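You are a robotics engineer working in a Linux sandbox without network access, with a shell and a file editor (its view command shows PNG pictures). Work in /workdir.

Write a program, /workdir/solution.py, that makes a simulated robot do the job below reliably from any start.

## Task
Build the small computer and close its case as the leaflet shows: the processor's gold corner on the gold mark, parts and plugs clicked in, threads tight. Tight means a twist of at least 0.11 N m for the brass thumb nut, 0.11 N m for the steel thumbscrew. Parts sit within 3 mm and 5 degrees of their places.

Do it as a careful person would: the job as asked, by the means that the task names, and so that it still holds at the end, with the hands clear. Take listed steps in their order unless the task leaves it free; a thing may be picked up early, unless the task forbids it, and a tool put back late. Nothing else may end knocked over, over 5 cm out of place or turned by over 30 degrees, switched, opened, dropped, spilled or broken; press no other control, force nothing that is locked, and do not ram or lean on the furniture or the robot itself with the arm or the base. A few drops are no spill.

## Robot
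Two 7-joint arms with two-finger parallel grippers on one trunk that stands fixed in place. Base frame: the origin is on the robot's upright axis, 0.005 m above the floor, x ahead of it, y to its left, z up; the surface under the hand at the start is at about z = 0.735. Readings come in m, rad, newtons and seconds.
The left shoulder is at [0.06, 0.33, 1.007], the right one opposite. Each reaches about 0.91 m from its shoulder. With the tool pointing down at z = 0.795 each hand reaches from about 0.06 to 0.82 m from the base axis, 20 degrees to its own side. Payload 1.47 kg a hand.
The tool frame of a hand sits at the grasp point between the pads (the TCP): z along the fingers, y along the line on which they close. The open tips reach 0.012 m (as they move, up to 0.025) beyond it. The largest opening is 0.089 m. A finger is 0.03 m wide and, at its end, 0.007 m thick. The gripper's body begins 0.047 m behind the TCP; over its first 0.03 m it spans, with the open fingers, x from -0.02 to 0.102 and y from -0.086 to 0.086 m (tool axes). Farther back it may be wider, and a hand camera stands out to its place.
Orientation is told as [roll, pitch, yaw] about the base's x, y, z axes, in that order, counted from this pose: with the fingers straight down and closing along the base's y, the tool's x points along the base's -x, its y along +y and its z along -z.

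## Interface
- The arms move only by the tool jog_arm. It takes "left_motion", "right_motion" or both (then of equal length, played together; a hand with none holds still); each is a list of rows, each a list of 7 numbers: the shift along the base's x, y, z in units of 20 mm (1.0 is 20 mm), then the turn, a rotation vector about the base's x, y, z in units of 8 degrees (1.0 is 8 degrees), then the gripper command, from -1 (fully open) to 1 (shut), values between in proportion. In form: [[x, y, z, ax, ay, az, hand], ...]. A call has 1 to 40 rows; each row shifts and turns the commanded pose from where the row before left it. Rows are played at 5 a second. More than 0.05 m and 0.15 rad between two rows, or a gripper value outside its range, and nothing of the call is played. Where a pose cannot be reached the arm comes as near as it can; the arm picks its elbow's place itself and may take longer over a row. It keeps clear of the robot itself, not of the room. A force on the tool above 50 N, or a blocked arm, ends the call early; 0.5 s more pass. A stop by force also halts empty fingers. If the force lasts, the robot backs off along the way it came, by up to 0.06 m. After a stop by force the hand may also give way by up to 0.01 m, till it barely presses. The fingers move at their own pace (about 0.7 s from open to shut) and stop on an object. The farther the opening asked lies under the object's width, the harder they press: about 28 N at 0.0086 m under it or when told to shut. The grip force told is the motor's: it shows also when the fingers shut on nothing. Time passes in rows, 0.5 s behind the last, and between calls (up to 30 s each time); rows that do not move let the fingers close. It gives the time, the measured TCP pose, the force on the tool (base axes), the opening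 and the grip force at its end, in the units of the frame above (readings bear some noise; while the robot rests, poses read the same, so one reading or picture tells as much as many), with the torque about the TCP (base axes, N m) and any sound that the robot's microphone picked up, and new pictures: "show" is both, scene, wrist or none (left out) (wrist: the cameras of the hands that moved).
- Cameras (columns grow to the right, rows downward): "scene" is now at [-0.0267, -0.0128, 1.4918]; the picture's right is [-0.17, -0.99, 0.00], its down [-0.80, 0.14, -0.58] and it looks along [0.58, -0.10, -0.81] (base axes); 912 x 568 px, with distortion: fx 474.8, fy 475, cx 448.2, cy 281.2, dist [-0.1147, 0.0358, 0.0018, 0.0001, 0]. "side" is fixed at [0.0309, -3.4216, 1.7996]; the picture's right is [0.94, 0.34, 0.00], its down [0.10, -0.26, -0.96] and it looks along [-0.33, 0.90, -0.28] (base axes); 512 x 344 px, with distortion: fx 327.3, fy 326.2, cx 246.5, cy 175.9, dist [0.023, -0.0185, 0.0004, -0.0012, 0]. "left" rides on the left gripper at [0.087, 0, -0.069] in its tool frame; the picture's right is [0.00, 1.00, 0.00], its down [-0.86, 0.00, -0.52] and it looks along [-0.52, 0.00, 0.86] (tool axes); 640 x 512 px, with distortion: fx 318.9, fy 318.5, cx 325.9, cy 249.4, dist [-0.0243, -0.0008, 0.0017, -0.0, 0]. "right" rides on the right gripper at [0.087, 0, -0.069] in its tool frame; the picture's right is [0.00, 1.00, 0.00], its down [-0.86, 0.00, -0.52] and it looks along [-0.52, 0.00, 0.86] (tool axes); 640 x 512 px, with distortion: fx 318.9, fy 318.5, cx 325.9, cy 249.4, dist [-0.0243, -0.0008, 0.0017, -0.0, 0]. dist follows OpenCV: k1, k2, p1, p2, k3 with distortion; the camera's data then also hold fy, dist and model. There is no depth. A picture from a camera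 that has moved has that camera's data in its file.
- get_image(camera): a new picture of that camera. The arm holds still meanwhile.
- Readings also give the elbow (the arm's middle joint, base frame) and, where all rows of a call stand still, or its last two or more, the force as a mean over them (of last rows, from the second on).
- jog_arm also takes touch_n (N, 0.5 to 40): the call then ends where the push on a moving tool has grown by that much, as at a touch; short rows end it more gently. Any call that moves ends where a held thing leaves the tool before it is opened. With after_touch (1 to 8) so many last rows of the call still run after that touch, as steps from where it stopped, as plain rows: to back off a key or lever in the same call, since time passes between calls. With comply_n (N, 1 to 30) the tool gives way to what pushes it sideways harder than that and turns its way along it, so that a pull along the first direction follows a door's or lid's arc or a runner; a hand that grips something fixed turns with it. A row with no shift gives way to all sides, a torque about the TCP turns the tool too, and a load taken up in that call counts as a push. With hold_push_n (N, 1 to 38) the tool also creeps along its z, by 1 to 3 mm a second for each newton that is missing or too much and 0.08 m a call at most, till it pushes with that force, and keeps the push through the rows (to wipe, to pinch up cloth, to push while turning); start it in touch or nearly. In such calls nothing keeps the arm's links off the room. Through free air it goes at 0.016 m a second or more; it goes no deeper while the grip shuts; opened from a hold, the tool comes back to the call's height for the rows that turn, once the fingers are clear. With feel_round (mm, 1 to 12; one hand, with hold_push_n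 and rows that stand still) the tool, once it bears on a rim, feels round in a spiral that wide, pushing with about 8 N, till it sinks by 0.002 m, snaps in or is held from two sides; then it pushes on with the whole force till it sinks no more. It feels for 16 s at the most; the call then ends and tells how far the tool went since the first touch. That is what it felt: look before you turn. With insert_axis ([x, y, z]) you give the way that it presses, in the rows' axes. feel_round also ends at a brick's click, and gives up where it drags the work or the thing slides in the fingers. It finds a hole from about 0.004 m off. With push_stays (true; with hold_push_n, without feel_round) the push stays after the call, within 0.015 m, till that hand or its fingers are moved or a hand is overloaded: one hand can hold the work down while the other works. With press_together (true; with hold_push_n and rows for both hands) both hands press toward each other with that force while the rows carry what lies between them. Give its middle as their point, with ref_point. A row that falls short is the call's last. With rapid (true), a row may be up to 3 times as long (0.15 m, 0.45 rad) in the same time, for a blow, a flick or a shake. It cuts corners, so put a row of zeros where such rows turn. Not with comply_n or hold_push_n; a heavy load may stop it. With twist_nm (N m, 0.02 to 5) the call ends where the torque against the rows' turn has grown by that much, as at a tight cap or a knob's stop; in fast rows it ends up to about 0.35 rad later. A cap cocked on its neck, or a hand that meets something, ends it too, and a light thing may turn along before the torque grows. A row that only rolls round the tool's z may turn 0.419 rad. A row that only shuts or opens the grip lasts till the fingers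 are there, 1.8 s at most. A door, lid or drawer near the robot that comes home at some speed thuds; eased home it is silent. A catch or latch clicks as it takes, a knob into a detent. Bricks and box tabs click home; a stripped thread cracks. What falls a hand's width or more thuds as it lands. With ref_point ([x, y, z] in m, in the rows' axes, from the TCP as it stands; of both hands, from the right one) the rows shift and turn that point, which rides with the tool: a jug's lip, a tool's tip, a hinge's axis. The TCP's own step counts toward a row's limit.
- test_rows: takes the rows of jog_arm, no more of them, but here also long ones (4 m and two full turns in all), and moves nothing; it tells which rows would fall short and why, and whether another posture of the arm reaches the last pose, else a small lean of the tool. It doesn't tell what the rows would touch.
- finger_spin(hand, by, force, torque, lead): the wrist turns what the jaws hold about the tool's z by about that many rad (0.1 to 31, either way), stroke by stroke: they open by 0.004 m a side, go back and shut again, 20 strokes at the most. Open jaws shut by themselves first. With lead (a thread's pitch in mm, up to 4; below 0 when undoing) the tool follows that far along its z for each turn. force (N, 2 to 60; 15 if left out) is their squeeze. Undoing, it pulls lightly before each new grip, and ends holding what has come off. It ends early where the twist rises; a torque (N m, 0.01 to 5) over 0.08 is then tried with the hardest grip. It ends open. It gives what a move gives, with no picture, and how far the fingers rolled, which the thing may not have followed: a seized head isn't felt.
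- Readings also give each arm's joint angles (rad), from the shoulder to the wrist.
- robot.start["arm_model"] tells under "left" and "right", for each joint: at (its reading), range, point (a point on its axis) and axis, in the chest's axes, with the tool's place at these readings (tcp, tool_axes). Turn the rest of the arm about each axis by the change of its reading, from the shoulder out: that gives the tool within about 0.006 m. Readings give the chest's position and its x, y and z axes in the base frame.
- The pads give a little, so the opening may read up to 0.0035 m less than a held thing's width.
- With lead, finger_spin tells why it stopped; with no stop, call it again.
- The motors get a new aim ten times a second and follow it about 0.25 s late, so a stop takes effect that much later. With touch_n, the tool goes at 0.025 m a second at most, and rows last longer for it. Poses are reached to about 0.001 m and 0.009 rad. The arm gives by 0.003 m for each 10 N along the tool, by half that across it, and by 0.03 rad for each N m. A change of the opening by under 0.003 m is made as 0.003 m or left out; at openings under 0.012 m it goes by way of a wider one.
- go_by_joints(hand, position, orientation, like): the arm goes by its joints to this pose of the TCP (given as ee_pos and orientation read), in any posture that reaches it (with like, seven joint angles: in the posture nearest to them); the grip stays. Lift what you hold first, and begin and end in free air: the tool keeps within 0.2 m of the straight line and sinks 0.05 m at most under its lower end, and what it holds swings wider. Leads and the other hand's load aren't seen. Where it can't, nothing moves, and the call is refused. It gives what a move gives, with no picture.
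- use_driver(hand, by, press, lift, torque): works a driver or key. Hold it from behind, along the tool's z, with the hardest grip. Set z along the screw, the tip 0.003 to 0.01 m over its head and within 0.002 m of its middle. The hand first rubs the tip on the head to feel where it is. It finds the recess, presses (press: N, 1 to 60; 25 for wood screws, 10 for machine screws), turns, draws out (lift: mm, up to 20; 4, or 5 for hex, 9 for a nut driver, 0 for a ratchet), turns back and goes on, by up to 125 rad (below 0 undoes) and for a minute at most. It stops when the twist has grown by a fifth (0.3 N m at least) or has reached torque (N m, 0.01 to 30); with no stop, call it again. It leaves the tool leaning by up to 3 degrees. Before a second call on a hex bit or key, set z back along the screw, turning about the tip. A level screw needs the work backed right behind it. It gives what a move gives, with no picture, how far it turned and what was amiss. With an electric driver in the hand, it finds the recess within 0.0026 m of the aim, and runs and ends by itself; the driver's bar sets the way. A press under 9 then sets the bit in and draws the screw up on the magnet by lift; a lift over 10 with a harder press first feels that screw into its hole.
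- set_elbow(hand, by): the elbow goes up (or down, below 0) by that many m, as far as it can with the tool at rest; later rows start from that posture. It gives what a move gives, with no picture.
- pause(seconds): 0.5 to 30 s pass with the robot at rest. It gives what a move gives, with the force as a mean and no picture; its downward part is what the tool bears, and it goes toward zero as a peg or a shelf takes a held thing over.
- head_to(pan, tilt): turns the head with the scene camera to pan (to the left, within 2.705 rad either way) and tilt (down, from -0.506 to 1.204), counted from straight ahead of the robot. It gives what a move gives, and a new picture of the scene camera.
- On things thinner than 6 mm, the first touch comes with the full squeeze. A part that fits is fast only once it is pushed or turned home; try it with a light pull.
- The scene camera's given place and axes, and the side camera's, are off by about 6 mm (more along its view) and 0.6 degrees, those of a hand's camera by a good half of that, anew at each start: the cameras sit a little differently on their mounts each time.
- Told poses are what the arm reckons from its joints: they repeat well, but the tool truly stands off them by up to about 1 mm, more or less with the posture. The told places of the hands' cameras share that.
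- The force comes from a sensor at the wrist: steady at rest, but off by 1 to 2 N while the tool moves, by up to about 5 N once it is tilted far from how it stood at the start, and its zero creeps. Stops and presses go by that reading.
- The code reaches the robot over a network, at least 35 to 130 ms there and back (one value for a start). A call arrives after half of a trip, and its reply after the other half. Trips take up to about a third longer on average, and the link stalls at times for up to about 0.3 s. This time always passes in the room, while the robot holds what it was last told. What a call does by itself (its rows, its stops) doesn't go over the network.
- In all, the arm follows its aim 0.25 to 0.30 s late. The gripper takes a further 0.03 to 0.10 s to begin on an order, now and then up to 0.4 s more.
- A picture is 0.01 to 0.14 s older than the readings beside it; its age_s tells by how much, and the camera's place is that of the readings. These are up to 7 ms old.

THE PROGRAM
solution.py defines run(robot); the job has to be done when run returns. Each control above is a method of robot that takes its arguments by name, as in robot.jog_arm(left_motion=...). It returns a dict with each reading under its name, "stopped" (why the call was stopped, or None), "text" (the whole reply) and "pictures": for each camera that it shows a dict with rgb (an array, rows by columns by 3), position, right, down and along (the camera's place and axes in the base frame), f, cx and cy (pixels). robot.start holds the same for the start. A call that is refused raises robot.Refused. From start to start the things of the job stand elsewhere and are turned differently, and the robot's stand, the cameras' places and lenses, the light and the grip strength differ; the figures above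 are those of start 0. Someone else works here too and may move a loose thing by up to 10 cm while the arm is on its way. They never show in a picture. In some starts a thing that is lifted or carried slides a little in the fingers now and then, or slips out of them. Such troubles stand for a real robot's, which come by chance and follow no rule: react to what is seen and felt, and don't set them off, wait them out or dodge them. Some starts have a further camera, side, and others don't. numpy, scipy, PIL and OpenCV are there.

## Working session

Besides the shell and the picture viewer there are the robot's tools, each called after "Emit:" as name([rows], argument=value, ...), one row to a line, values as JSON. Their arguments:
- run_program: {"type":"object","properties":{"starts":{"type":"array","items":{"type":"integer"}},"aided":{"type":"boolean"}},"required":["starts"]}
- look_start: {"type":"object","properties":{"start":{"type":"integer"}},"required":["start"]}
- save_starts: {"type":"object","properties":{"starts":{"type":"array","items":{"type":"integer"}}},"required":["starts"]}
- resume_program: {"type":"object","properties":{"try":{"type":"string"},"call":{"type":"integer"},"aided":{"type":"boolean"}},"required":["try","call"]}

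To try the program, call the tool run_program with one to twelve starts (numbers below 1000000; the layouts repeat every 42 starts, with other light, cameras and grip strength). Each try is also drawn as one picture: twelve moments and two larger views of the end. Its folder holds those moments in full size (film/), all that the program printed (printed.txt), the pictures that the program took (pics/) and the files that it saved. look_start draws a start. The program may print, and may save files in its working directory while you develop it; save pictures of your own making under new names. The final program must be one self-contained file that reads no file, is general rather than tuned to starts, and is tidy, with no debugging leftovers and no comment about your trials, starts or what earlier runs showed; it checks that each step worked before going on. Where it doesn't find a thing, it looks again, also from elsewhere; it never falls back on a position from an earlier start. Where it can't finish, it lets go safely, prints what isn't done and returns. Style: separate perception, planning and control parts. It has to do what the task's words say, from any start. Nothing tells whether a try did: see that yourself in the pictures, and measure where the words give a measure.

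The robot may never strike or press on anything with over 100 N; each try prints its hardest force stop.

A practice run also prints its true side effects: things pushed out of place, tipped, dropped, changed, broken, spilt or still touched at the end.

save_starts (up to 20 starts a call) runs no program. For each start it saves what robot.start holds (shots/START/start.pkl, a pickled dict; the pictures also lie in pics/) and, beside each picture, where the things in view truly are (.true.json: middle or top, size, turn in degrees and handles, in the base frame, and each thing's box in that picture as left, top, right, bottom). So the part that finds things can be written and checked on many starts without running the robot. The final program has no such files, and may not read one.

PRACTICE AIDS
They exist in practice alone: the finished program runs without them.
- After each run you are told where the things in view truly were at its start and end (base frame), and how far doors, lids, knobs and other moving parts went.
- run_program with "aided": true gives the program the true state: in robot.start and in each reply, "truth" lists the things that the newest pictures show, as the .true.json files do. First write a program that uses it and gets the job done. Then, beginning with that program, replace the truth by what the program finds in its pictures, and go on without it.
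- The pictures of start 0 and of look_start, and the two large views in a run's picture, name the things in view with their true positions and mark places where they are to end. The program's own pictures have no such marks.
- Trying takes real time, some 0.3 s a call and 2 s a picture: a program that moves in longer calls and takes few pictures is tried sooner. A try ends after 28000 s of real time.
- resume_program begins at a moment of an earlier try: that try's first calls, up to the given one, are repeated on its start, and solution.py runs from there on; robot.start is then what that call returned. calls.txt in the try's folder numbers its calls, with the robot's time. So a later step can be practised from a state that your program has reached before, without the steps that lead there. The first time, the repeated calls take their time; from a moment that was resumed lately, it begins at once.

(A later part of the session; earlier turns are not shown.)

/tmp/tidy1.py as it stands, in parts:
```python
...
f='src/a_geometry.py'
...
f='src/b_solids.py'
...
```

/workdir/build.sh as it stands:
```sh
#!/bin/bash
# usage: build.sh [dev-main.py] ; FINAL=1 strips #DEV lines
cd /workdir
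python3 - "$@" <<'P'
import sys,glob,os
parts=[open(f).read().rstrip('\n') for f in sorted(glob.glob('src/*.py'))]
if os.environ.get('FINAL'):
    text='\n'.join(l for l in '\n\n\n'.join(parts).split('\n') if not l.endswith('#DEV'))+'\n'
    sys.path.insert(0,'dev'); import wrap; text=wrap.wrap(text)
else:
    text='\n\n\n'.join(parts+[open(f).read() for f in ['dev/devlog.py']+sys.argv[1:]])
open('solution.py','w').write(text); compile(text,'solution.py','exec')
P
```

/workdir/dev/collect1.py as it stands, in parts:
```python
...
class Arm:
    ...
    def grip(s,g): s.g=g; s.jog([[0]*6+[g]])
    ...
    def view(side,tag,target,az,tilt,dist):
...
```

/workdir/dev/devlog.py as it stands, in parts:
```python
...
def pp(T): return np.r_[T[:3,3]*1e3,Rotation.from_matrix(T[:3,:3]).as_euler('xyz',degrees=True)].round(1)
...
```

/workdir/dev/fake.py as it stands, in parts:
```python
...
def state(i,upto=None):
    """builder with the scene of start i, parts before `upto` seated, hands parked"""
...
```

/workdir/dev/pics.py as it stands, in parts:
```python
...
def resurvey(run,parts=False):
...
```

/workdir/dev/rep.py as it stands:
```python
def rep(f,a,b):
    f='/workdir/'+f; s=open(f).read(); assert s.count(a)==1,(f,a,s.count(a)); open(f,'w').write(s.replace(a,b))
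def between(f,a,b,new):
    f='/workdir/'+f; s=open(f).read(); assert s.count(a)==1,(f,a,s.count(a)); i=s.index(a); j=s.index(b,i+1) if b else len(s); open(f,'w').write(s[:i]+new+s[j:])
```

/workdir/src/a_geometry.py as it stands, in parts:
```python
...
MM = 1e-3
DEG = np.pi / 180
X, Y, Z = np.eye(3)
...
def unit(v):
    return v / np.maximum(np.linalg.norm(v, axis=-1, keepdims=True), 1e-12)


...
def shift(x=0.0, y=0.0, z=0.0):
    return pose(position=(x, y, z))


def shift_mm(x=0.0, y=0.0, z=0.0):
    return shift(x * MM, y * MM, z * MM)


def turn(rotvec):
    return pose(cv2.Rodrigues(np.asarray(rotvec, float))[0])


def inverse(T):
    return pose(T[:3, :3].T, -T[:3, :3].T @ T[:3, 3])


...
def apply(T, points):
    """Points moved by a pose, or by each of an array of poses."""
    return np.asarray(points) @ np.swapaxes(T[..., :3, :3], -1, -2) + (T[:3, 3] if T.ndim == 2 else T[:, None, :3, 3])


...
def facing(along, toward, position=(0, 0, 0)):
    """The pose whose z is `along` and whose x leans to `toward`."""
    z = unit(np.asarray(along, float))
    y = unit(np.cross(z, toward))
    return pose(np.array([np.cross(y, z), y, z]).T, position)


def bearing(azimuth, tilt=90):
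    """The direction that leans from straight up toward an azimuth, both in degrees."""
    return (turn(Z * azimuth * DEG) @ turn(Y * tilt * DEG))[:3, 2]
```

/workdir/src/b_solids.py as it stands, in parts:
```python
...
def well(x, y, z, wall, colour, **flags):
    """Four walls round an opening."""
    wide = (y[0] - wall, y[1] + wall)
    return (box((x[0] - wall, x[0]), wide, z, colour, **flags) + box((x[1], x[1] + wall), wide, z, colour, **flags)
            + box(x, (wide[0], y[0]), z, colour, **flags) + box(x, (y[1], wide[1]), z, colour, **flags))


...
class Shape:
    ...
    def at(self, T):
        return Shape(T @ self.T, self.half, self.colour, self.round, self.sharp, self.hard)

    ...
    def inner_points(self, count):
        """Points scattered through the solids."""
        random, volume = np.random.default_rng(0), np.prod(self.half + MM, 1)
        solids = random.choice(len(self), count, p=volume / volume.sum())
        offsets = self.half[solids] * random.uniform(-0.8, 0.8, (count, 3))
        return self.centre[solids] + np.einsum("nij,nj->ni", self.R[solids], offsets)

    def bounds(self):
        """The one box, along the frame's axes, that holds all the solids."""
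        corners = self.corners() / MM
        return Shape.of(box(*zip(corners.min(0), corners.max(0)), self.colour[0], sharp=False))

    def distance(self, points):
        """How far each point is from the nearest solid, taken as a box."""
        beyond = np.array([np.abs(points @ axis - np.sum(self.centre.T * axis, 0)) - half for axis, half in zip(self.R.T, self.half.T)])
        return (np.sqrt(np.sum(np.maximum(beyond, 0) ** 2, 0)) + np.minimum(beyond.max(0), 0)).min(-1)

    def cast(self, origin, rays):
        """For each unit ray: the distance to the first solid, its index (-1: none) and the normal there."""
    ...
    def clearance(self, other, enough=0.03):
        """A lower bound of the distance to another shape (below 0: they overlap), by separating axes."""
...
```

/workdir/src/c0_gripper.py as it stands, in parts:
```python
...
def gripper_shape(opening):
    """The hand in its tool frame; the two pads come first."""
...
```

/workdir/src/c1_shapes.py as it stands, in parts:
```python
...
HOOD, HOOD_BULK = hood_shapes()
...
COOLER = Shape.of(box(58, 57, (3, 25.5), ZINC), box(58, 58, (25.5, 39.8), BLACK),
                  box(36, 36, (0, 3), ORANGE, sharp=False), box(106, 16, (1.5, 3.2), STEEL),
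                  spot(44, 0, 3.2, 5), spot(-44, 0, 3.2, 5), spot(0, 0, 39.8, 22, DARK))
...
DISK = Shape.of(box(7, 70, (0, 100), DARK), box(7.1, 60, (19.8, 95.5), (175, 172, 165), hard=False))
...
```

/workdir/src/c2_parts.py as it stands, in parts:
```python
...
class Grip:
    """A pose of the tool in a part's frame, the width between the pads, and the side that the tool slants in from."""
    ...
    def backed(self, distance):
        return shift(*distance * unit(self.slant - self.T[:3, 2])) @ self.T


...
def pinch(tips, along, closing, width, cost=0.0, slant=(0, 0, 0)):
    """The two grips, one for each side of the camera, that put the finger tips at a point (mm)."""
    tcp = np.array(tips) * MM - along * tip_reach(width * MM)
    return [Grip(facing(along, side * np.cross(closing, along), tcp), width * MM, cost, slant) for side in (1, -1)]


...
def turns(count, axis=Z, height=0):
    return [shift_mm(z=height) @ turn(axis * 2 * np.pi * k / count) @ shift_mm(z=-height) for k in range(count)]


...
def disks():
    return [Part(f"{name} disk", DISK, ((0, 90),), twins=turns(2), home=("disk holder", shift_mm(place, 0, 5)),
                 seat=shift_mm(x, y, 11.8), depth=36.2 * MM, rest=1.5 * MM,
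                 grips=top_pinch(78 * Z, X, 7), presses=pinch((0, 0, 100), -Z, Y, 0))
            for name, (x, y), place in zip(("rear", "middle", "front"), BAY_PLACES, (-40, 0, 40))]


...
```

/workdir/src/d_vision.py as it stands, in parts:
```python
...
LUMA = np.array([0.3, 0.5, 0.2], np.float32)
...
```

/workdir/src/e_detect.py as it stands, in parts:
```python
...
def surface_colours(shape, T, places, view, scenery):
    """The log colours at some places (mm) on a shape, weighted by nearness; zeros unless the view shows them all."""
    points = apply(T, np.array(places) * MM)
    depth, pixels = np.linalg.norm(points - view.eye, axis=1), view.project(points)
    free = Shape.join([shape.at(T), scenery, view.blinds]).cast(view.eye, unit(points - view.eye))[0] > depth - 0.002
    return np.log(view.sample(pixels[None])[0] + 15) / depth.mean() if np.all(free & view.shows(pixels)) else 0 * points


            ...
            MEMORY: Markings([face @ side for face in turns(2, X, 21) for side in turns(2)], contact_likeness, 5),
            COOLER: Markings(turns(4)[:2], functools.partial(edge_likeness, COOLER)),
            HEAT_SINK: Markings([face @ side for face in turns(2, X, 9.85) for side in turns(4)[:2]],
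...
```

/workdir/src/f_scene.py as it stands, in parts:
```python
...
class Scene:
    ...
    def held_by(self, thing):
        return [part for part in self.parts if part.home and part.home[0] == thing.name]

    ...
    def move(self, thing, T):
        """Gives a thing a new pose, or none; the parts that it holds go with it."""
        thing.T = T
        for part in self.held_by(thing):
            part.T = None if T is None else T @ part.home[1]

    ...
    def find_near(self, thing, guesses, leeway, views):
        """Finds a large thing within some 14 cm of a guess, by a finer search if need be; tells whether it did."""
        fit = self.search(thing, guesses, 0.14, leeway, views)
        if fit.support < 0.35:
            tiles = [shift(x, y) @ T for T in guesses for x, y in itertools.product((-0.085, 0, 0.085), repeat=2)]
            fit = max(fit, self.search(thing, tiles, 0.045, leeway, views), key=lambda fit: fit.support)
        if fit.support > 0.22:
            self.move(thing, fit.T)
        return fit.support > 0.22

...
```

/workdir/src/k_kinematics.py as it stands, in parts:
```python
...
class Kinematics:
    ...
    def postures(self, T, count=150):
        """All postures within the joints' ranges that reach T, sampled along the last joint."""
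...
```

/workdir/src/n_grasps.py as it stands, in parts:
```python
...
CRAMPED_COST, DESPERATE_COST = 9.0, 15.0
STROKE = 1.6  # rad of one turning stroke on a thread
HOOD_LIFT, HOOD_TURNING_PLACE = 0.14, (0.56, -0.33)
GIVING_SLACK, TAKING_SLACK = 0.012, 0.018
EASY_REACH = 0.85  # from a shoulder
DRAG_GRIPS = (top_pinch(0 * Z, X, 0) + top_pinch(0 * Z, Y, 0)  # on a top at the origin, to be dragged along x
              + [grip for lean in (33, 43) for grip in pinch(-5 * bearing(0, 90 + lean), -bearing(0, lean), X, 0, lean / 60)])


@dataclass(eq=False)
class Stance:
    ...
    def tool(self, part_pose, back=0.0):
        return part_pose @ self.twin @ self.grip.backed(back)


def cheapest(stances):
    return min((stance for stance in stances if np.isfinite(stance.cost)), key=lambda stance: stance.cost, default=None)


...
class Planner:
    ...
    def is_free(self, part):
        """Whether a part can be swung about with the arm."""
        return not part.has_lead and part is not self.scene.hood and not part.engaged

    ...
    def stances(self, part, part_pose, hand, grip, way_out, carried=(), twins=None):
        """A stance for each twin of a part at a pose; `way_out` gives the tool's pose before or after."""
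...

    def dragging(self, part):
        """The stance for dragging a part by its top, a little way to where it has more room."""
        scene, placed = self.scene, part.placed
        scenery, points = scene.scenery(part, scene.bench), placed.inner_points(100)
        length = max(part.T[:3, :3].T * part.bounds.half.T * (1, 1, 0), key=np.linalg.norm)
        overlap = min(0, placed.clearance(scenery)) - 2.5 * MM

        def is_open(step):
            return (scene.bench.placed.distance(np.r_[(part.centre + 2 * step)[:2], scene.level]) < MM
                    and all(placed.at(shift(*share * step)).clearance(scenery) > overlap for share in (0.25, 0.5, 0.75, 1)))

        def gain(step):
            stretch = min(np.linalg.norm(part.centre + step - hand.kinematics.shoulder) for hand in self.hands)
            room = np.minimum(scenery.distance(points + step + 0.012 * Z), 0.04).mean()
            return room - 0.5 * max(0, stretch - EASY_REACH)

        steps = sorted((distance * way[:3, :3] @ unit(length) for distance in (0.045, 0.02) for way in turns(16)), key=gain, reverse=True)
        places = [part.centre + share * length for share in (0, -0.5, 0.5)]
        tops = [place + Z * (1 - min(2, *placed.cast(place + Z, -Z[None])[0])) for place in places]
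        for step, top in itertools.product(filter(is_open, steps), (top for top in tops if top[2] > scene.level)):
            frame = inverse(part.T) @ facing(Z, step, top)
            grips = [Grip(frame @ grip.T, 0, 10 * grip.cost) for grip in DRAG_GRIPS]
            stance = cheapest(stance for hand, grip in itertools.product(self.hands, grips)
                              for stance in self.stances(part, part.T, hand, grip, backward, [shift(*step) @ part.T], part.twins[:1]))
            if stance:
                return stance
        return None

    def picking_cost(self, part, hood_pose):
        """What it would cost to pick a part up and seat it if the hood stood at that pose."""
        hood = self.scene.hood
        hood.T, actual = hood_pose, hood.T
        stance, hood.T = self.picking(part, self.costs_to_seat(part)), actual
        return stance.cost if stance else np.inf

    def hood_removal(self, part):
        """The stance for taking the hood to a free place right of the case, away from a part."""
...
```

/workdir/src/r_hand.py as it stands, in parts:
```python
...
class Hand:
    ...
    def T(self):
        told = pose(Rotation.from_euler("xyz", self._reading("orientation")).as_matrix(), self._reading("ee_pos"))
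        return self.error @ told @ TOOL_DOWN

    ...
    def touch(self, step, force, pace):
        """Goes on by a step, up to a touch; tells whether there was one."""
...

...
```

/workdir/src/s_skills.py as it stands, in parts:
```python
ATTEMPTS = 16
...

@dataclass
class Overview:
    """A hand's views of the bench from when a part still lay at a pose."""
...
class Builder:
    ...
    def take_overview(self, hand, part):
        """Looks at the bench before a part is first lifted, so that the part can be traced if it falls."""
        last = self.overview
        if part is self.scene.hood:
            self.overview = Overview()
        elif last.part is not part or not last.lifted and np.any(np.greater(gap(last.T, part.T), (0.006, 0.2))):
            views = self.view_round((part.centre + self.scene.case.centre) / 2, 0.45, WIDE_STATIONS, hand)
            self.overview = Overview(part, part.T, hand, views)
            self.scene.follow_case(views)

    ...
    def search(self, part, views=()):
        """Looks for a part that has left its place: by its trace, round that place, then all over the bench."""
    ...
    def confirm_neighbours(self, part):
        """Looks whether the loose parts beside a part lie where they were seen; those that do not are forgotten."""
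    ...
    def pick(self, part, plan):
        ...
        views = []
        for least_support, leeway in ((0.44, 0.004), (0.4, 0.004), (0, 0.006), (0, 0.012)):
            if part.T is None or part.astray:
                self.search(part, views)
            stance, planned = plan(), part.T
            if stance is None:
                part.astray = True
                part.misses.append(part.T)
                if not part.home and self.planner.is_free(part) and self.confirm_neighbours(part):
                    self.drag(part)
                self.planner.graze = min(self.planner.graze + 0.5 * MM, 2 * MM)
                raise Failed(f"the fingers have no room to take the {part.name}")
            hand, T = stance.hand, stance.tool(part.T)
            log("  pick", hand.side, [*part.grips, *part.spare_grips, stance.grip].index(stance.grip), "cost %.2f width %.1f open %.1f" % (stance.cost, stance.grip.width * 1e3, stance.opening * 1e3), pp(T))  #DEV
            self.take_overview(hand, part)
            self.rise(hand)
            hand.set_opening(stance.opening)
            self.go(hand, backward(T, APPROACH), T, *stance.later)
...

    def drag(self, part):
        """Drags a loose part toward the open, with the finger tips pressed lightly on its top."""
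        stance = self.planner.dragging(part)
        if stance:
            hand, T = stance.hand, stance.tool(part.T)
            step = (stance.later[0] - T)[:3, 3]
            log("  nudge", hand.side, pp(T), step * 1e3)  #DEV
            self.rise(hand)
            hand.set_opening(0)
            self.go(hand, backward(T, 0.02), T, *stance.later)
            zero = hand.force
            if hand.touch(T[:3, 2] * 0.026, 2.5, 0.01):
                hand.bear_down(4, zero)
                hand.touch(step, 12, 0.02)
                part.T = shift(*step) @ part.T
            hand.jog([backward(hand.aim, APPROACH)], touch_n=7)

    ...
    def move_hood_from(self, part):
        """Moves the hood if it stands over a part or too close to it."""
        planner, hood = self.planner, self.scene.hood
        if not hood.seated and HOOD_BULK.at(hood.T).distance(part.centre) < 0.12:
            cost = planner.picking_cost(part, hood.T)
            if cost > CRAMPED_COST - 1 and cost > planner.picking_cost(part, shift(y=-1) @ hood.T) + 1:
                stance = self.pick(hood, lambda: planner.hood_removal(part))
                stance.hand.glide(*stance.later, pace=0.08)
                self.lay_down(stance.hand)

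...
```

```bash
cd /workdir && grep -n -A7 -E "^(HOOD|CARD_RACK|TRAY) " src/c1_shapes.py | cut -c1-200; cat src/c0_gripper.py; cat > /tmp/c.py <<'E'
exec(open('/workdir/dev/lab.py').read()); exec(open('/workdir/dev/pics.py').read())
log=lambda *a:None
for i in sys.argv[1:]:
    S,M,V=resurvey('040_start'+i)
    for t,steps in ((S.disk_rack,((0,0),(40,0),(-40,0))),(S.card_rack,((0,0),(0,42),(0,-42))),(S.tray,((0,0),(0,50),(0,-50)))):
        t0=time.time(); print(i,t.name,*('(s%.2f c%.2f)'%(f.support,f.colour) for f in (S.search(t,[t.T@shift_mm(*s)],0.008,15,V) for s in steps)),'%.1fs'%(time.time()-t0),end=' | ')
    print()
E
cat > /tmp/d.py <<'E'
exec(open('/workdir/dev/lab.py').read()); exec(open('/workdir/dev/fake.py').read())
log=lambda *a:None
B,S,P,p=state(35,'power plug'); hood=S.hood; h=B.hands[1]; T0=hood.T
for g in hood.grips: print([len(h.kinematics.postures(hood.T@g.backed(b))) for b in (0,.03,.055,.08)],end=' ')
for d in (0.01,0.02,0.03,0.05,0.07):
    hood.T=T0@shift(-d); s=P.hood_removal(p); print(d,s and s.cost)
E
export OMP_NUM_THREADS=1; python3 /tmp/c.py 33 32 34 36 38 > /tmp/c.out 2>&1 & timeout 200 python3 /tmp/d.py 2>&1 | tail -50; python3 /tmp/c.py 39 40 41; wait; cat /tmp/c.out
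```

```text
BLACK, DARK, GREY, STEEL, WHITE = (22, 22, 22), (48, 48, 50), (135, 138, 148), (150, 150, 145), (215, 212, 200)
BOARD_GREEN, CARD_GREEN, RED, BLUE = (25, 70, 38), (30, 100, 50), (175, 35, 32), (45, 90, 175)
BRASS, ORANGE, BENCH_BLUE, ZINC = (175, 130, 45), (180, 100, 40), (125, 170, 205), (105, 108, 105)
NICKEL, COPPER = (150, 142, 125), (105, 60, 20)

WIDEST = 0.0888  # opening of a gripper
CAMERA_ON_TOOL = facing((-0.517, 0, 0.856), Y, (0.087, 0, -0.069))


def strut(a, b, thickness, width):
    """A link of the gripper between two points (y, z) in mm."""
    a, b = np.array(a), np.array(b)
    link = box(width, np.linalg.norm(b - a) + 0.8 * thickness, thickness, DARK, sharp=False)
    return moved(shift_mm(0, *(a + b) / 2) @ turn(X * np.arctan2(*(b - a)[::-1])), link)


def tip_reach(opening):
    """How far the finger tips stand beyond the TCP: they swing on links 55 mm long."""
    return np.sqrt(0.055 ** 2 - (opening / 2 - 0.009) ** 2) - 0.0299


@functools.lru_cache(200)
def gripper_shape(opening):
    """The hand in its tool frame; the two pads come first."""
    h, t = opening / 2 / MM, tip_reach(opening) / MM
    pivot, knuckle, elbow = (h + 9.5, t - 45), (h + 26, t - 60), (48 + h - h * h / 170, -42 - 0.2 * h - h * h / 125)
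    finger = (box(31, (h, h + 6.8), (t - 39, t), DARK, sharp=False)
              + box(17, (h + 6, h + 13), (t - 42, t - 6), DARK, sharp=False)
              + strut(pivot, knuckle, 14, 17) + strut(knuckle, elbow, 12, 14) + strut(pivot, (20, -76), 13, 27))
    body = (box((-24, 31), 102, (-77, -48), WHITE, sharp=False) + box(98, 106, (-150, -77), WHITE, sharp=False)
            + rod(0, 0, (-250, -150), 90, WHITE, sharp=False))
    camera = box(29, 30, 29, DARK, sharp=False) + box((-70, 0), 14, 14, DARK, sharp=False)
    fingers = [solid for pair in zip(finger, moved(turn(Z * np.pi), finger)) for solid in pair]
    return Shape.of(fingers, body, moved(shift_mm(94, 0, -82) @ turn(Y * -31 * DEG), camera))
[0, 0, 0, 0] [0, 0, 0, 0] [0, 0, 0, 0] [0, 0, 0, 0] [57, 49, 42, 0] [57, 50, 41, 0] 0.01 2.3245902467723742
0.02 1.8510183936901492
0.03 1.7178127709301494
0.05 1.58338989275412
0.07 1.323997498984867
39 disk holder (s0.52 c0.60) (s0.32 c0.57) (s0.33 c0.58) 0.5s | 39 card holder (s0.38 c0.52) (s0.16 c0.32) (s0.18 c0.32) 0.7s | 39 tray (s0.55 c0.81) (s0.30 c0.72) (s0.30 c0.75) 0.7s | 
40 disk holder (s0.61 c0.49) (s0.37 c0.51) (s0.41 c0.50) 0.5s | 40 card holder (s0.49 c0.47) (s0.25 c0.27) (s0.21 c0.25) 0.6s | 40 tray (s0.53 c0.80) (s0.32 c0.75) (s0.28 c0.78) 0.7s | 
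41 disk holder (s0.64 c0.54) (s0.42 c0.40) (s0.44 c0.51) 0.5s | 41 card holder (s0.54 c0.47) (s0.22 c0.25) (s0.20 c0.22) 0.6s | 41 tray (s0.62 c0.81) (s0.35 c0.76) (s0.34 c0.74) 0.7s | 
33 disk holder (s0.37 c0.61) (s0.60 c0.55) (s0.23 c0.63) 0.5s | 33 card holder (s0.42 c0.36) (s0.26 c0.23) (s0.22 c0.18) 0.7s | 33 tray (s0.56 c0.77) (s0.32 c0.74) (s0.35 c0.73) 0.7s | 
32 disk holder (s0.63 c0.64) (s0.38 c0.63) (s0.41 c0.61) 0.5s | 32 card holder (s0.51 c0.48) (s0.29 c0.28) (s0.22 c0.30) 0.6s | 32 tray (s0.63 c0.81) (s0.38 c0.83) (s0.18 c0.69) 0.7s | 
34 disk holder (s0.64 c0.55) (s0.47 c0.40) (s0.42 c0.59) 0.5s | 34 card holder (s0.55 c0.47) (s0.24 c0.26) (s0.21 c0.23) 0.6s | 34 tray (s0.66 c0.75) (s0.35 c0.68) (s0.35 c0.73) 0.8s | 
36 disk holder (s0.59 c0.60) (s0.38 c0.53) (s0.40 c0.56) 0.5s | 36 card holder (s0.44 c0.55) (s0.23 c0.37) (s0.21 c0.34) 0.5s | 36 tray (s0.52 c0.78) (s0.31 c0.67) (s0.27 c0.76) 0.7s | 
38 disk holder (s0.59 c0.52) (s0.35 c0.57) (s0.39 c0.52) 0.5s | 38 card holder (s0.45 c0.49) (s0.19 c0.30) (s0.18 c0.28) 0.7s | 38 tray (s0.58 c0.71) (s0.32 c0.74) (s0.28 c0.71) 0.7s | 
```

```bash
cd /workdir && grep -n -A9 -E "def hood|^HOOD" src/c1_shapes.py | cut -c1-200 | head -30; grep -n -A4 -E "^def (bearing|facing)" src/a_geometry.py; cat dev/exp.py
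```

```text
77:def hood_shapes():
78-    """The hood, which is open below and at the rear, and its bulk."""
79-    handle = box(span(-10, 17.4), 109, (140, 151.5), (70, 68, 62))
80-    for y in (-49, 49):
81-        handle += box(span(-10, 17.4), span(y, 11), (118.3, 140), (70, 68, 62))
82-    sheets = (box(235.7, 345.6, (107, 118.3), DARK) + box((-117.85, -116.3), 342.6, (0, 107), DARK)
83-              + box(235.7, (171.3, 172.8), (0, 107), DARK) + box(235.7, (-172.8, -171.3), (0, 107), DARK)
84-              + spot(102, 78, 118.3, 6) + spot(102, -78, 118.3, 6))
85-    vents = [spot(x, y, 118.3, 5) for x in np.linspace(-64, 44, 13) for y in np.linspace(88, 142, 7)]
86-    return Shape.of(sheets, handle, *vents), Shape.of(box(236, 346, (0, 118.3), DARK), handle)
--
94:HOOD, HOOD_BULK = hood_shapes()
95-CASE_BULK = Shape.of(box(235, (-172, 175), (0, 50), GREY), box((83, 117), (-168, 172), (0, 122), GREY),
96-                     box((-40, 83), (-165, -50), (0, 85), GREY))
97-BENCH = Shape.of(box((0, 710), (-1247, 0), (-30, 0), BENCH_BLUE))
98-WALLS = Shape.of(box(4000, (22, 500), (-700, 1500), WHITE), box((720, 1200), 4000, (-700, 1500), WHITE))
99-TRUNK = Shape.of(box((-100, 200), 940, (700, 745), DARK), box((-160, 0), 150, (700, 1560), DARK))
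100-LEAFLET = Shape.of(moved(turn(Y * 30 * DEG), box((0, 2), 420, (0, 297), WHITE)),
101-                   *(box((x, 150), 420, (0, 1.7 * x), GREY, sharp=False) for x in (25, 60, 100)))
102-FLOOR = Shape.of(box(9000, 9000, (-20, 0), (150, 140, 115), sharp=False))
103-DISK_RACK = Shape.of(box(116, 90, (0, 4), GREY), *(well(span(x, 8), span(0, 71.2), (4, 29.4), 2.7, GREY) for x in (-40, 0, 40)))
116:def facing(along, toward, position=(0, 0, 0)):
117-    """The pose whose z is `along` and whose x leans to `toward`."""
118-    z = unit(np.asarray(along, float))
119-    y = unit(np.cross(z, toward))
120-    return pose(np.array([np.cross(y, z), y, z]).T, position)
--
123:def bearing(azimuth, tilt=90):
124-    """The direction that leans from straight up toward an azimuth, both in degrees."""
125-    return (turn(Z * azimuth * DEG) @ turn(Y * tilt * DEG))[:3, 2]
ONLY={146:'memory data_plug power_plug',148:'memory data_plug power_plug',141:'memory data_plug power_plug',139:'memory data_plug power_plug',153:'processor cooler sound!',150:'processor cooler network!',151:'heat_sink! cell!',154:'processor cooler memory!',155:'processor! cooler!',156:'fan! rear_disk!'}; ATTEMPTS=8; SKIP=True; SEED=38
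def run(robot):
    N=int(os.getcwd().split('start')[-1]); B=Builder(Tap(robot)); known='/workdir/known/%d.pkl'%N
    if SKIP and os.path.exists(known):
        M,F=pickle.load(open(known,'rb'))
        for h in B.hands: h.mount[:]=M[h.side]
        for t,T in zip(B.scene.things,F): t.T=T
        for h in B.hands: B.park(h)
    else:
        persist(B.survey); pickle.dump(({h.side:h.mount for h in B.hands},[t.T for t in B.scene.things]),open(known,'wb'))
    pickle.dump(({h.side:h.mount for h in B.hands},B.scene.case.T),open('cal.pkl','wb')); pickle.dump([t.T for t in B.scene.things],open('found.pkl','wb'))
    pickle.dump({k:v for k,v in robot.start.items() if k!='pictures'},open(known.replace('.pkl','_start.pkl'),'wb'))
    log('survey cpu',time.process_time())
    for part in B.scene.parts:
        if spec(N,part) is None: continue
        TAG[0]=part.name.replace(' ','-'); log('PART',part.name,'cpu %.0f'%time.process_time()); before(B,part,N)
        try: persist(B.install,part)
        except Stuck as x: print('STUCK',part.name); [B.look(h) for h in B.hands]; return
        except Exception as x:
            print('FAILED',part.name,repr(x)[:80]); log('GAVE UP',traceback.format_exc())
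            for h in B.hands:
                if h.part:
                    B.look(h)
                    if part.meeting is not None: return
                    try: persist(B.set_aside,h)
                    except Failed: h.let_go(h.width+0.01); h.jog([shift(z=0.05)@h.aim]); part.T=None
    persist(B.stand_clear); log('END cpu',time.process_time())
def spec(N,part): return next((o for o in ONLY[N].split() if o.strip('!^~&').replace('_',' ') in part.name),None)
class Tap:
    def __init__(s,r): s.r=r
    def __getattr__(s,k): return getattr(s.r,k)
    def get_image(s,**k):
        d=s.r.get_image(**k)
        if d.get('truth'): pickle.dump(d['truth'],open('u_%03d.pkl'%(NCALL[0]+1),'wb'))
        return d
ARM={}; ASIDE=set(); _lift,_swing,_put=Builder.lift,Hand.swing,Builder.put_in
def armed(h): return (ARM.get(h.part) or [0])[0]
def drop(h):
    p=h.part; log('DROP',p.name,pp(h.T)); ARM[p].pop(0)
    h.set_opening(min(h.width+0.008,WIDEST)); h.jog([],rest=2); h.set_opening(0)
def lift(B,h,height):
    _lift(B,h,height); m=armed(h)
    if m<0: h.jog([shift(z=-m)@h.aim],touch_n=7) if h.part.meeting is not None else h.glide(shift(z=-m)@h.aim); drop(h)
def swing(h,*route,**k):
    m=armed(h)
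    if m>0 and route:
        way=[h.joints,*route]; x=m*len(route); i=int(x); _swing(h,*way[1:i+1],way[i]+(way[i+1]-way[i])*(x-i)); drop(h)
    _swing(h,*route,**k)
def put(B,st):
    p=st.hand.part
    if p not in ASIDE: return _put(B,st)
    B.set_aside(st.hand); B.search(p); p.seat=inverse(B.scene.case.T)@p.T; p.seated=True
Builder.lift,Hand.swing,Builder.put_in=lift,swing,put
def before(B,part,N):
    o=spec(N,part); r=np.random.default_rng([SEED,N,B.scene.parts.index(part)])
    if '~' in o: ASIDE.add(part)
    ARM[part]=[-r.uniform(0.002,0.02) if part.meeting is not None else -r.uniform(0.001,0.1) if r.random()<0.45 or part is B.scene.hood else r.uniform(0.1,0.9) for _ in range(o.count('!'))]

_line=Builder.line_up; DONE=set()
def line(B,h,place):
    N=int(os.getcwd().split('start')[-1]); p=h.part
    if '^' in (spec(N,p) or '') and p not in DONE:
        DONE.add(p); r=np.random.default_rng([SEED,N]); d=(r.choice((-4,4)),0,r.uniform(0,6)); log('FAKE SLIDE',d); h.grip=Grip(shift_mm(*d)@h.grip.T,h.grip.width); p.T=h.T@inverse(h.grip.T)
    return _line(B,h,place)
Builder.line_up=line

_open=Hand.set_opening; COUNT={}
def opening(h,o):
    _open(h,o); p=h.part; N=int(os.getcwd().split('start')[-1])
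    if p and p.threaded and o>0.02 and '&' in (spec(N,p) or ''):
        COUNT[p]=COUNT.get(p,0)+1
        if COUNT[p]==1+N%3: raise Blocked('FAKE')
Hand.set_opening=opening
```

```bash
cd /workdir && cat > /tmp/e.py <<'E'
exec(open('/workdir/dev/rep.py').read())
rep('src/e_detect.py','''@dataclass
class Markings:''','''def label_likeness(T, view, scenery):
    """How well a view shows a disk's label reaching close to its top, and stopping short of its foot, where a pose has them."""
    squareness, score = unit(view.eye - T[:3, 3]) @ T[:3, 0], 0
    for side, end in itertools.product((-1, 1), repeat=2):
        places = [(3.5 * np.sign(squareness), side * y, 50 + end * z) for y, z in ((26, 39), (27.5, 25), (32.5, 30))]
        near_end, label, border = surface_colours(DISK, T, places, view, scenery) @ LUMA
        score += end * (2 * near_end - label - border)
    return abs(squareness) * score


@dataclass
class Markings:''')
rep('src/e_detect.py','''            COOLER: Markings(''','''            DISK: Markings(turns(2, X, 50), label_likeness, 10),
            COOLER: Markings(''')
rep('src/c2_parts.py','''home=("disk holder", shift_mm(place, 0, 5)),
                 seat=shift_mm(x, y, 11.8),''','''home=("disk holder", shift_mm(place, 0, 5)),
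                 evidence=(60, 0), seat=shift_mm(x, y, 11.8),''')
rep('src/f_scene.py','''        if fit.support > 0.22:
            self.move(thing, fit.T)''','''        if fit.T is not None and self.held_by(thing):  # a holder also fits fairly well one slot further on
            beside = [self.search(thing, [fit.T @ shift(*0.04 * way[:3, 0])], 0.008, 15, views) for way in turns(4)]
            fit = max(fit, *beside, key=lambda fit: fit.support)
        if fit.support > 0.22:
            self.move(thing, fit.T)''')
between('src/n_grasps.py','    def dragging(self, part):','    def picking_cost(','''    def drag_stance(self, part, steps, tops):
        """The stance for the first of some steps that a part has room for, with the finger tips at one of some places on its top."""
        scene, placed = self.scene, part.placed
        scenery = scene.scenery(part, scene.bench)
        overlap = min(0, placed.clearance(scenery)) - 2.5 * MM

        def is_open(step):
            return (scene.bench.placed.distance(np.r_[(part.centre + 2 * step)[:2], scene.level]) < MM
                    and all(placed.at(shift(*share * step)).clearance(scenery) > overlap for share in (0.25, 0.5, 0.75, 1)))

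        for step, top in itertools.product(filter(is_open, steps), tops):
            frame = inverse(part.T) @ facing(Z, step, top)
            grips = [Grip(frame @ grip.T, 0, 10 * grip.cost) for grip in DRAG_GRIPS]
            stance = cheapest(stance for hand, grip in itertools.product(self.hands, grips)
                              for stance in self.stances(part, part.T, hand, grip, backward, [shift(*step) @ part.T], part.twins[:1]))
            if stance:
                return stance
        return None

    def dragging(self, part):
        """The stance for dragging a part by its top, a little way to where it has more room."""
        scene, placed = self.scene, part.placed
        scenery, points = scene.scenery(part, scene.bench), placed.inner_points(100)
        length = max(part.T[:3, :3].T * part.bounds.half.T * (1, 1, 0), key=np.linalg.norm)

        def gain(step):
            stretch = min(np.linalg.norm(part.centre + step - hand.kinematics.shoulder) for hand in self.hands)
            room = np.minimum(scenery.distance(points + step + 0.012 * Z), 0.04).mean()
            return room - 0.5 * max(0, stretch - EASY_REACH)

        steps = sorted((distance * way[:3, :3] @ unit(length) for distance in (0.045, 0.02) for way in turns(16)), key=gain, reverse=True)
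        places = [part.centre + share * length for share in (0, -0.5, 0.5)]
        tops = [place + Z * (1 - min(2, *placed.cast(place + Z, -Z[None])[0])) for place in places]
        return self.drag_stance(part, steps, [top for top in tops if top[2] > scene.level])

    def hood_dragging(self):
        """The stance for drawing the hood nearer if it stands far out, with the fingers hooked behind its handle."""
        hood = self.scene.hood
        inward = self.hands[1].kinematics.shoulder - hood.centre
        way = hood.T[:3, 0] * np.sign(inward @ hood.T[:3, 0])
        steps = [distance * way for distance in (0.085, 0.06, 0.045) if np.linalg.norm(inward) > 0.68]
        return self.drag_stance(hood, steps, [apply(hood.T, UNDER_HANDLE) - 0.066 * way])

''')
rep('src/n_grasps.py','''HOOD_LIFT, HOOD_TURNING_PLACE = 0.14, (0.56, -0.33)
''','''HOOD_LIFT, HOOD_TURNING_PLACE = 0.14, (0.56, -0.33)
UNDER_HANDLE = -0.01, 0, 0.1183  # on the hood's top
''')
rep('src/s_skills.py','''                if not part.home and self.planner.is_free(part) and self.confirm_neighbours(part):
                    self.drag(part)''','''                if part is self.scene.hood:
                    self.drag(part, self.planner.hood_dragging(), 20)
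                elif not part.home and self.planner.is_free(part) and self.confirm_neighbours(part):
                    self.drag(part, self.planner.dragging(part), 12)''')
rep('src/s_skills.py','''    def drag(self, part):
        """Drags a loose part toward the open, with the finger tips pressed lightly on its top."""
        stance = self.planner.dragging(part)
''','''    def drag(self, part, stance, most):
        """Drags a loose part by a pull of at most so many newtons, with the finger tips pressed lightly on its top."""
''')
rep('src/s_skills.py','hand.touch(step, 12, 0.02)','hand.touch(step, most, 0.02)')
rep('src/s_skills.py','''            if cost > CRAMPED_COST - 1 and cost > planner''','''            bearable = CRAMPED_COST - 1 if part.attempts < ATTEMPTS / 2 or part.attempts % 2 else 3 * DESPERATE_COST
            if cost > bearable and cost > planner''')
rep('src/s_skills.py','''"""Moves the hood if it stands over a part or too close to it."""''','''"""Moves the hood if it stands over a part or too close to it. After many failures a cramped grip is tried as well."""''')
E
python3 /tmp/e.py; cat dev/rep.py; grep -n -B1 -A3 "def picking_cost" src/n_grasps.py
cat > /tmp/d.py <<'E'
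exec(open('/workdir/dev/lab.py').read()); exec(open('/workdir/dev/fake.py').read())
log=lambda *a:None
B,S,P,p=state(35,'power plug'); hood=S.hood; h=B.hands[1]; T0=hood.T
for d,yaw in ((0,0),(0.03,0),(0.06,0),(0.1,0),(0.06,180),(0.08,-30)):
    hood.T=T0@shift(d)@turn(Z*yaw*DEG); t=time.time(); s=P.hood_dragging()
    print(d,yaw,s and (s.hand.side,round(s.cost,2),pp(s.tool(hood.T)),'clear of handle',[round(1e3*gripper_shape(0).at(s.tool(hood.T,b)).clearance(HOOD_BULK[1:].at(hood.T)),1) for b in (0,.02,.04)],'top',round(1e3*gripper_shape(0)[2:].at(s.tool(hood.T)).clearance(HOOD_BULK[:1].at(hood.T)),1)),'%.1fs'%(time.time()-t))
E
OMP_NUM_THREADS=1 timeout 200 python3 /tmp/d.py; grep -A60 "PART hood" runs/036_start146/log.txt | grep -E "jog" | tail -12 | cut -c1-150
```

```text
def rep(f,a,b):
    f='/workdir/'+f; s=open(f).read(); assert s.count(a)==1,(f,a,s.count(a)); open(f,'w').write(s.replace(a,b))
def between(f,a,b,new):
    f='/workdir/'+f; s=open(f).read(); assert s.count(a)==1,(f,a,s.count(a)); i=s.index(a); j=s.index(b,i+1) if b else len(s); open(f,'w').write(s[:i]+new+s[j:])
311-
312:    def picking_cost(self, part, hood_pose):
313-        """What it would cost to pick a part up and seat it if the hood stood at that pose."""
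314-        hood = self.scene.hood
315-        hood.T, actual = hood_pose, hood.T
0 0 ('right', 0.74, array([ 833. , -327.8,  874.7,  180. ,  -21.8,   10.2]), 'clear of handle', [26.9, 28.8, 28.8], 'top', 4.2) 0.3s
0.03 0 ('right', 0.84, array([ 859.6, -323.1,  873.5,  147. ,    0. ,  100.2]), 'clear of handle', [-7.6, 11.6, 22.0], 'top', 0.7) 0.3s
0.06 0 ('right', 1.05, array([ 889.1, -317.8,  873.5,  147. ,    0. ,  100.2]), 'clear of handle', [-7.6, 11.6, 22.0], 'top', 0.7) 0.2s
0.1 0 ('right', 1.6, array([ 924.7, -311.4,  871.6,  137. ,    0. ,  100.2]), 'clear of handle', [-12.6, 1.7, 11.3], 'top', -1.1) 0.2s
0.06 180 ('right', 1.18, array([ 905. , -314.9,  871.6, -137. ,   -0. ,  -79.8]), 'clear of handle', [-12.6, 1.7, 11.3], 'top', -1.1) 0.2s
0.08 -30 None 0.0s
      #1153 t=2021.3 R jog {'touch_n': 6} p [ 556.7 -412.6  888.7] err [-0.4  0.2  0.5] F [ 1.5 -0.9  0.3] w 34.7  
      #1154 t=2022.5 R jog  p [ 556.7 -412.6  888.7] err [-0.4  0.2  0.5] F [ 1.3 -1.1  0.5] w 17.9  
      #1155 t=2023.7 R jog {'touch_n': 14} p [ 557.1 -413.1  898.1] err [ 0.  -0.3 -0.1] F [ 1.3 -0.9 -4.1] w 17.6  
      #1156 t=2032.3 R jog  p [ 523.3 -180.8 1028.1] err [  22.2 -135.7    8.1] F [ 1.2 -1.2 -3.6] w 17.6  
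      #1157 t=2035.1 R jog  p [ 500.2  -45.9 1019.4] err [-0.9 -0.8 -0.6] F [ 1.3 -0.6 -3.8] w 17.6  
      #1158 t=2036.1 L jog  p [ 400.1  340.4 1129.5] err [ 0.1  0.4 -0.5] F [1.2 0.5 1. ] w 0.0  
      #1162 t=2040.8 R jog  p [ 500.9  -46.  1012.9] err [-0.3 -0.7 -0.7] F [ 1.7 -0.9 -3.6] w 17.6  
      #1163 t=2049.4 R jog {'touch_n': 3} p [500.7 -46.  917.1] err [-0.5 -0.7 25.7] F [ 1.3 -0.9 -3.7] w 17.6  
      #1164 t=2052.3 R jog {'touch_n': 3} p [500.5 -46.  894.6] err [-0.7 -0.7  3.2] F [ 1.4 -0.3 -2.3] w 17.6 stopped in row 12 (right hand): TOUCH 
      #1165 t=2053.3 R jog  p [500.5 -46.  894.8] err [0.  0.  0.2] F [ 1.4 -0.6  0.1] w 29.1  
      #1166 t=2055.1 R jog  p [500.3 -46.1 934.1] err [-0.2 -0.1 -0.5] F [ 1.3 -0.5  0.4] w 29.1  
      #1170 t=2069.0 R jog  p [500.2 -46.6 945. ] err [-0.3 -0.6  0.4] F [ 1.7 -0.7  0.4] w 29.1  
```

```bash
cd /workdir && cat > /tmp/e.py <<'E'
exec(open('/workdir/dev/rep.py').read())
rep('src/n_grasps.py','''            grips = [Grip(frame @ grip.T, 0, 10 * grip.cost) for grip in DRAG_GRIPS]
''','''            grips = [Grip(frame @ grip.T, 0, 10 * grip.cost) for grip in DRAG_GRIPS
                     if part is not scene.hood or gripper_shape(0).at(frame @ grip.T).clearance(HANDLE) > 0.005]
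''')
rep('src/n_grasps.py','''UNDER_HANDLE = -0.01, 0, 0.1183  # on the hood's top
''','''HANDLE, UNDER_HANDLE = HOOD_BULK[1:], (-0.01, 0, 0.1183)
''')
rep('src/n_grasps.py','''[apply(hood.T, UNDER_HANDLE) - 0.066 * way])''','''apply(hood.T, UNDER_HANDLE) - np.outer((0.052, 0.095), way))''')
E
python3 /tmp/e.py; sed -i 's/(0.08,-30)/(0.05,8)/' /tmp/d.py; OMP_NUM_THREADS=1 timeout 200 python3 /tmp/d.py
for s in 32 33 34 36 37 38 39 40 41; do cp /tmp/040_start$s.pkl known/$s.pkl; done; rm known/3[2346789].pkl known/4[01].pkl known/35.pkl
sed -i "1s/.*/ONLY={33:'disk hood thumbscrew',35:'data_plug power_plug front_disk hood thumbscrew',37:'rear_disk! hood thumbscrew',146:'disk!',149:'disk!',152:'disk!'}; ATTEMPTS=8; SKIP=True; SEED=41/" dev/exp.py; ./build.sh dev/exp.py; python3 -c "import ast;ast.parse(open('solution.py').read())"
```

```text
0 0 ('right', 0.68, array([ 819.2, -330.3,  874.7,  180. ,  -21.8,   10.2]), 'clear of handle', [17.4, 15.8, 15.8], 'top', 4.2) 0.3s
0.03 0 ('right', 0.85, array([ 848.8, -325. ,  874.7,  180. ,  -21.8,   10.2]), 'clear of handle', [17.4, 15.8, 15.8], 'top', 4.2) 0.2s
0.06 0 None 0.9s
0.1 0 None 0.8s
0.06 180 None 0.8s
0.05 8 None 0.9s
```

```bash
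cd /workdir && cat > /tmp/e.py <<'E'
exec(open('/workdir/dev/rep.py').read())
rep('src/n_grasps.py','''            grips = [Grip(frame @ grip.T, 0, 10 * grip.cost) for grip in DRAG_GRIPS
                     if part is not scene.hood or gripper_shape(0).at(frame @ grip.T).clearance(HANDLE) > 0.005]
''','''            grips = [Grip(frame @ grip.T, 0, 10 * grip.cost) for grip in ways_to_press]
''')
rep('src/n_grasps.py','''HANDLE, UNDER_HANDLE = HOOD_BULK[1:], (-0.01, 0, 0.1183)
''','''UNDER_HANDLE = -0.01, 0, 0.1183  # on the hood's top
''')
rep('src/n_grasps.py','''def drag_stance(self, part, steps, tops):''','''def drag_stance(self, part, steps, tops, ways_to_press):''')
rep('src/n_grasps.py','''if top[2] > scene.level])''','''if top[2] > scene.level], DRAG_GRIPS)''')
rep('src/n_grasps.py','''apply(hood.T, UNDER_HANDLE) - np.outer((0.052, 0.095), way))''','''[apply(hood.T, UNDER_HANDLE)], HOOK_GRIPS)''')
rep('src/n_grasps.py','''-bearing(0, lean), X, 0, lean / 60)])
''','''-bearing(0, lean), X, 0, lean / 60)])
HOOK_GRIPS = [grip for x, z, lean in ((-50, 5, 20), (-62, 8, 33), (-75, 11, 45))  # likewise, behind a handle over the origin
              for grip in pinch((x, 0, z), -bearing(0, lean), Y, 0, lean / 60)]
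''')
E
python3 /tmp/e.py; OMP_NUM_THREADS=1 timeout 200 python3 /tmp/d.py
```

```text
Traceback (most recent call last):
  File "/tmp/d.py", line 3, in <module>
    B,S,P,p=state(35,'power plug'); hood=S.hood; h=B.hands[1]; T0=hood.T
            ~~~~~^^^^^^^^^^^^^^^^^
  File "<string>", line 54, in state
FileNotFoundError: [Errno 2] No such file or directory: '/workdir/known/35.pkl'
```

```bash
cd /workdir && cp /tmp/040_start35.pkl known/35.pkl; sed -i 's/gripper_shape(0)\[2:\]/gripper_shape(0)/' /tmp/d.py; OMP_NUM_THREADS=1 timeout 200 python3 /tmp/d.py;  for s in 32 33 34 36 37 38 39 40 41; do cp /tmp/040_start$s.pkl known/$s.pkl; done; ./build.sh dev/exp.py; python3 -c "import ast;ast.parse(open('solution.py').read())"; head -1 dev/exp.py
```

```text
0 0 ('right', 0.63, array([ 815. , -331.1,  878.2,  180. ,  -20. ,   10.2]), 'clear of handle', [13.7, 13.7, 13.7], 'top', -0.3) 0.2s
0.03 0 ('right', 0.82, array([ 851.5, -324.5,  878.7,  180. ,  -33. ,   10.2]), 'clear of handle', [17.5, 15.5, 15.5], 'top', -0.5) 0.2s
0.06 0 ('right', 0.96, array([ 881.1, -319.2,  878.7,  180. ,  -33. ,   10.2]), 'clear of handle', [17.5, 15.5, 15.5], 'top', -0.5) 0.2s
0.1 0 ('right', 1.69, array([ 929.3, -310.6,  878.6,  180. ,  -45. ,   10.2]), 'clear of handle', [12.0, 15.7, 15.7], 'top', 0.0) 0.1s
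0.06 180 ('right', 1.25, array([ 909.6, -314.1,  878.5, -180. ,   45. , -169.8]), 'clear of handle', [7.0, 15.7, 15.7], 'top', 0.0) 0.1s
0.05 8 ('right', 0.88, array([ 869.9, -315.8,  878.7,  180. ,  -33. ,   18.2]), 'clear of handle', [17.5, 15.5, 15.5], 'top', -0.5) 0.2s
ONLY={33:'disk hood thumbscrew',35:'data_plug power_plug front_disk hood thumbscrew',37:'rear_disk! hood thumbscrew',146:'disk!',149:'disk!',152:'disk!'}; ATTEMPTS=8; SKIP=True; SEED=41
```

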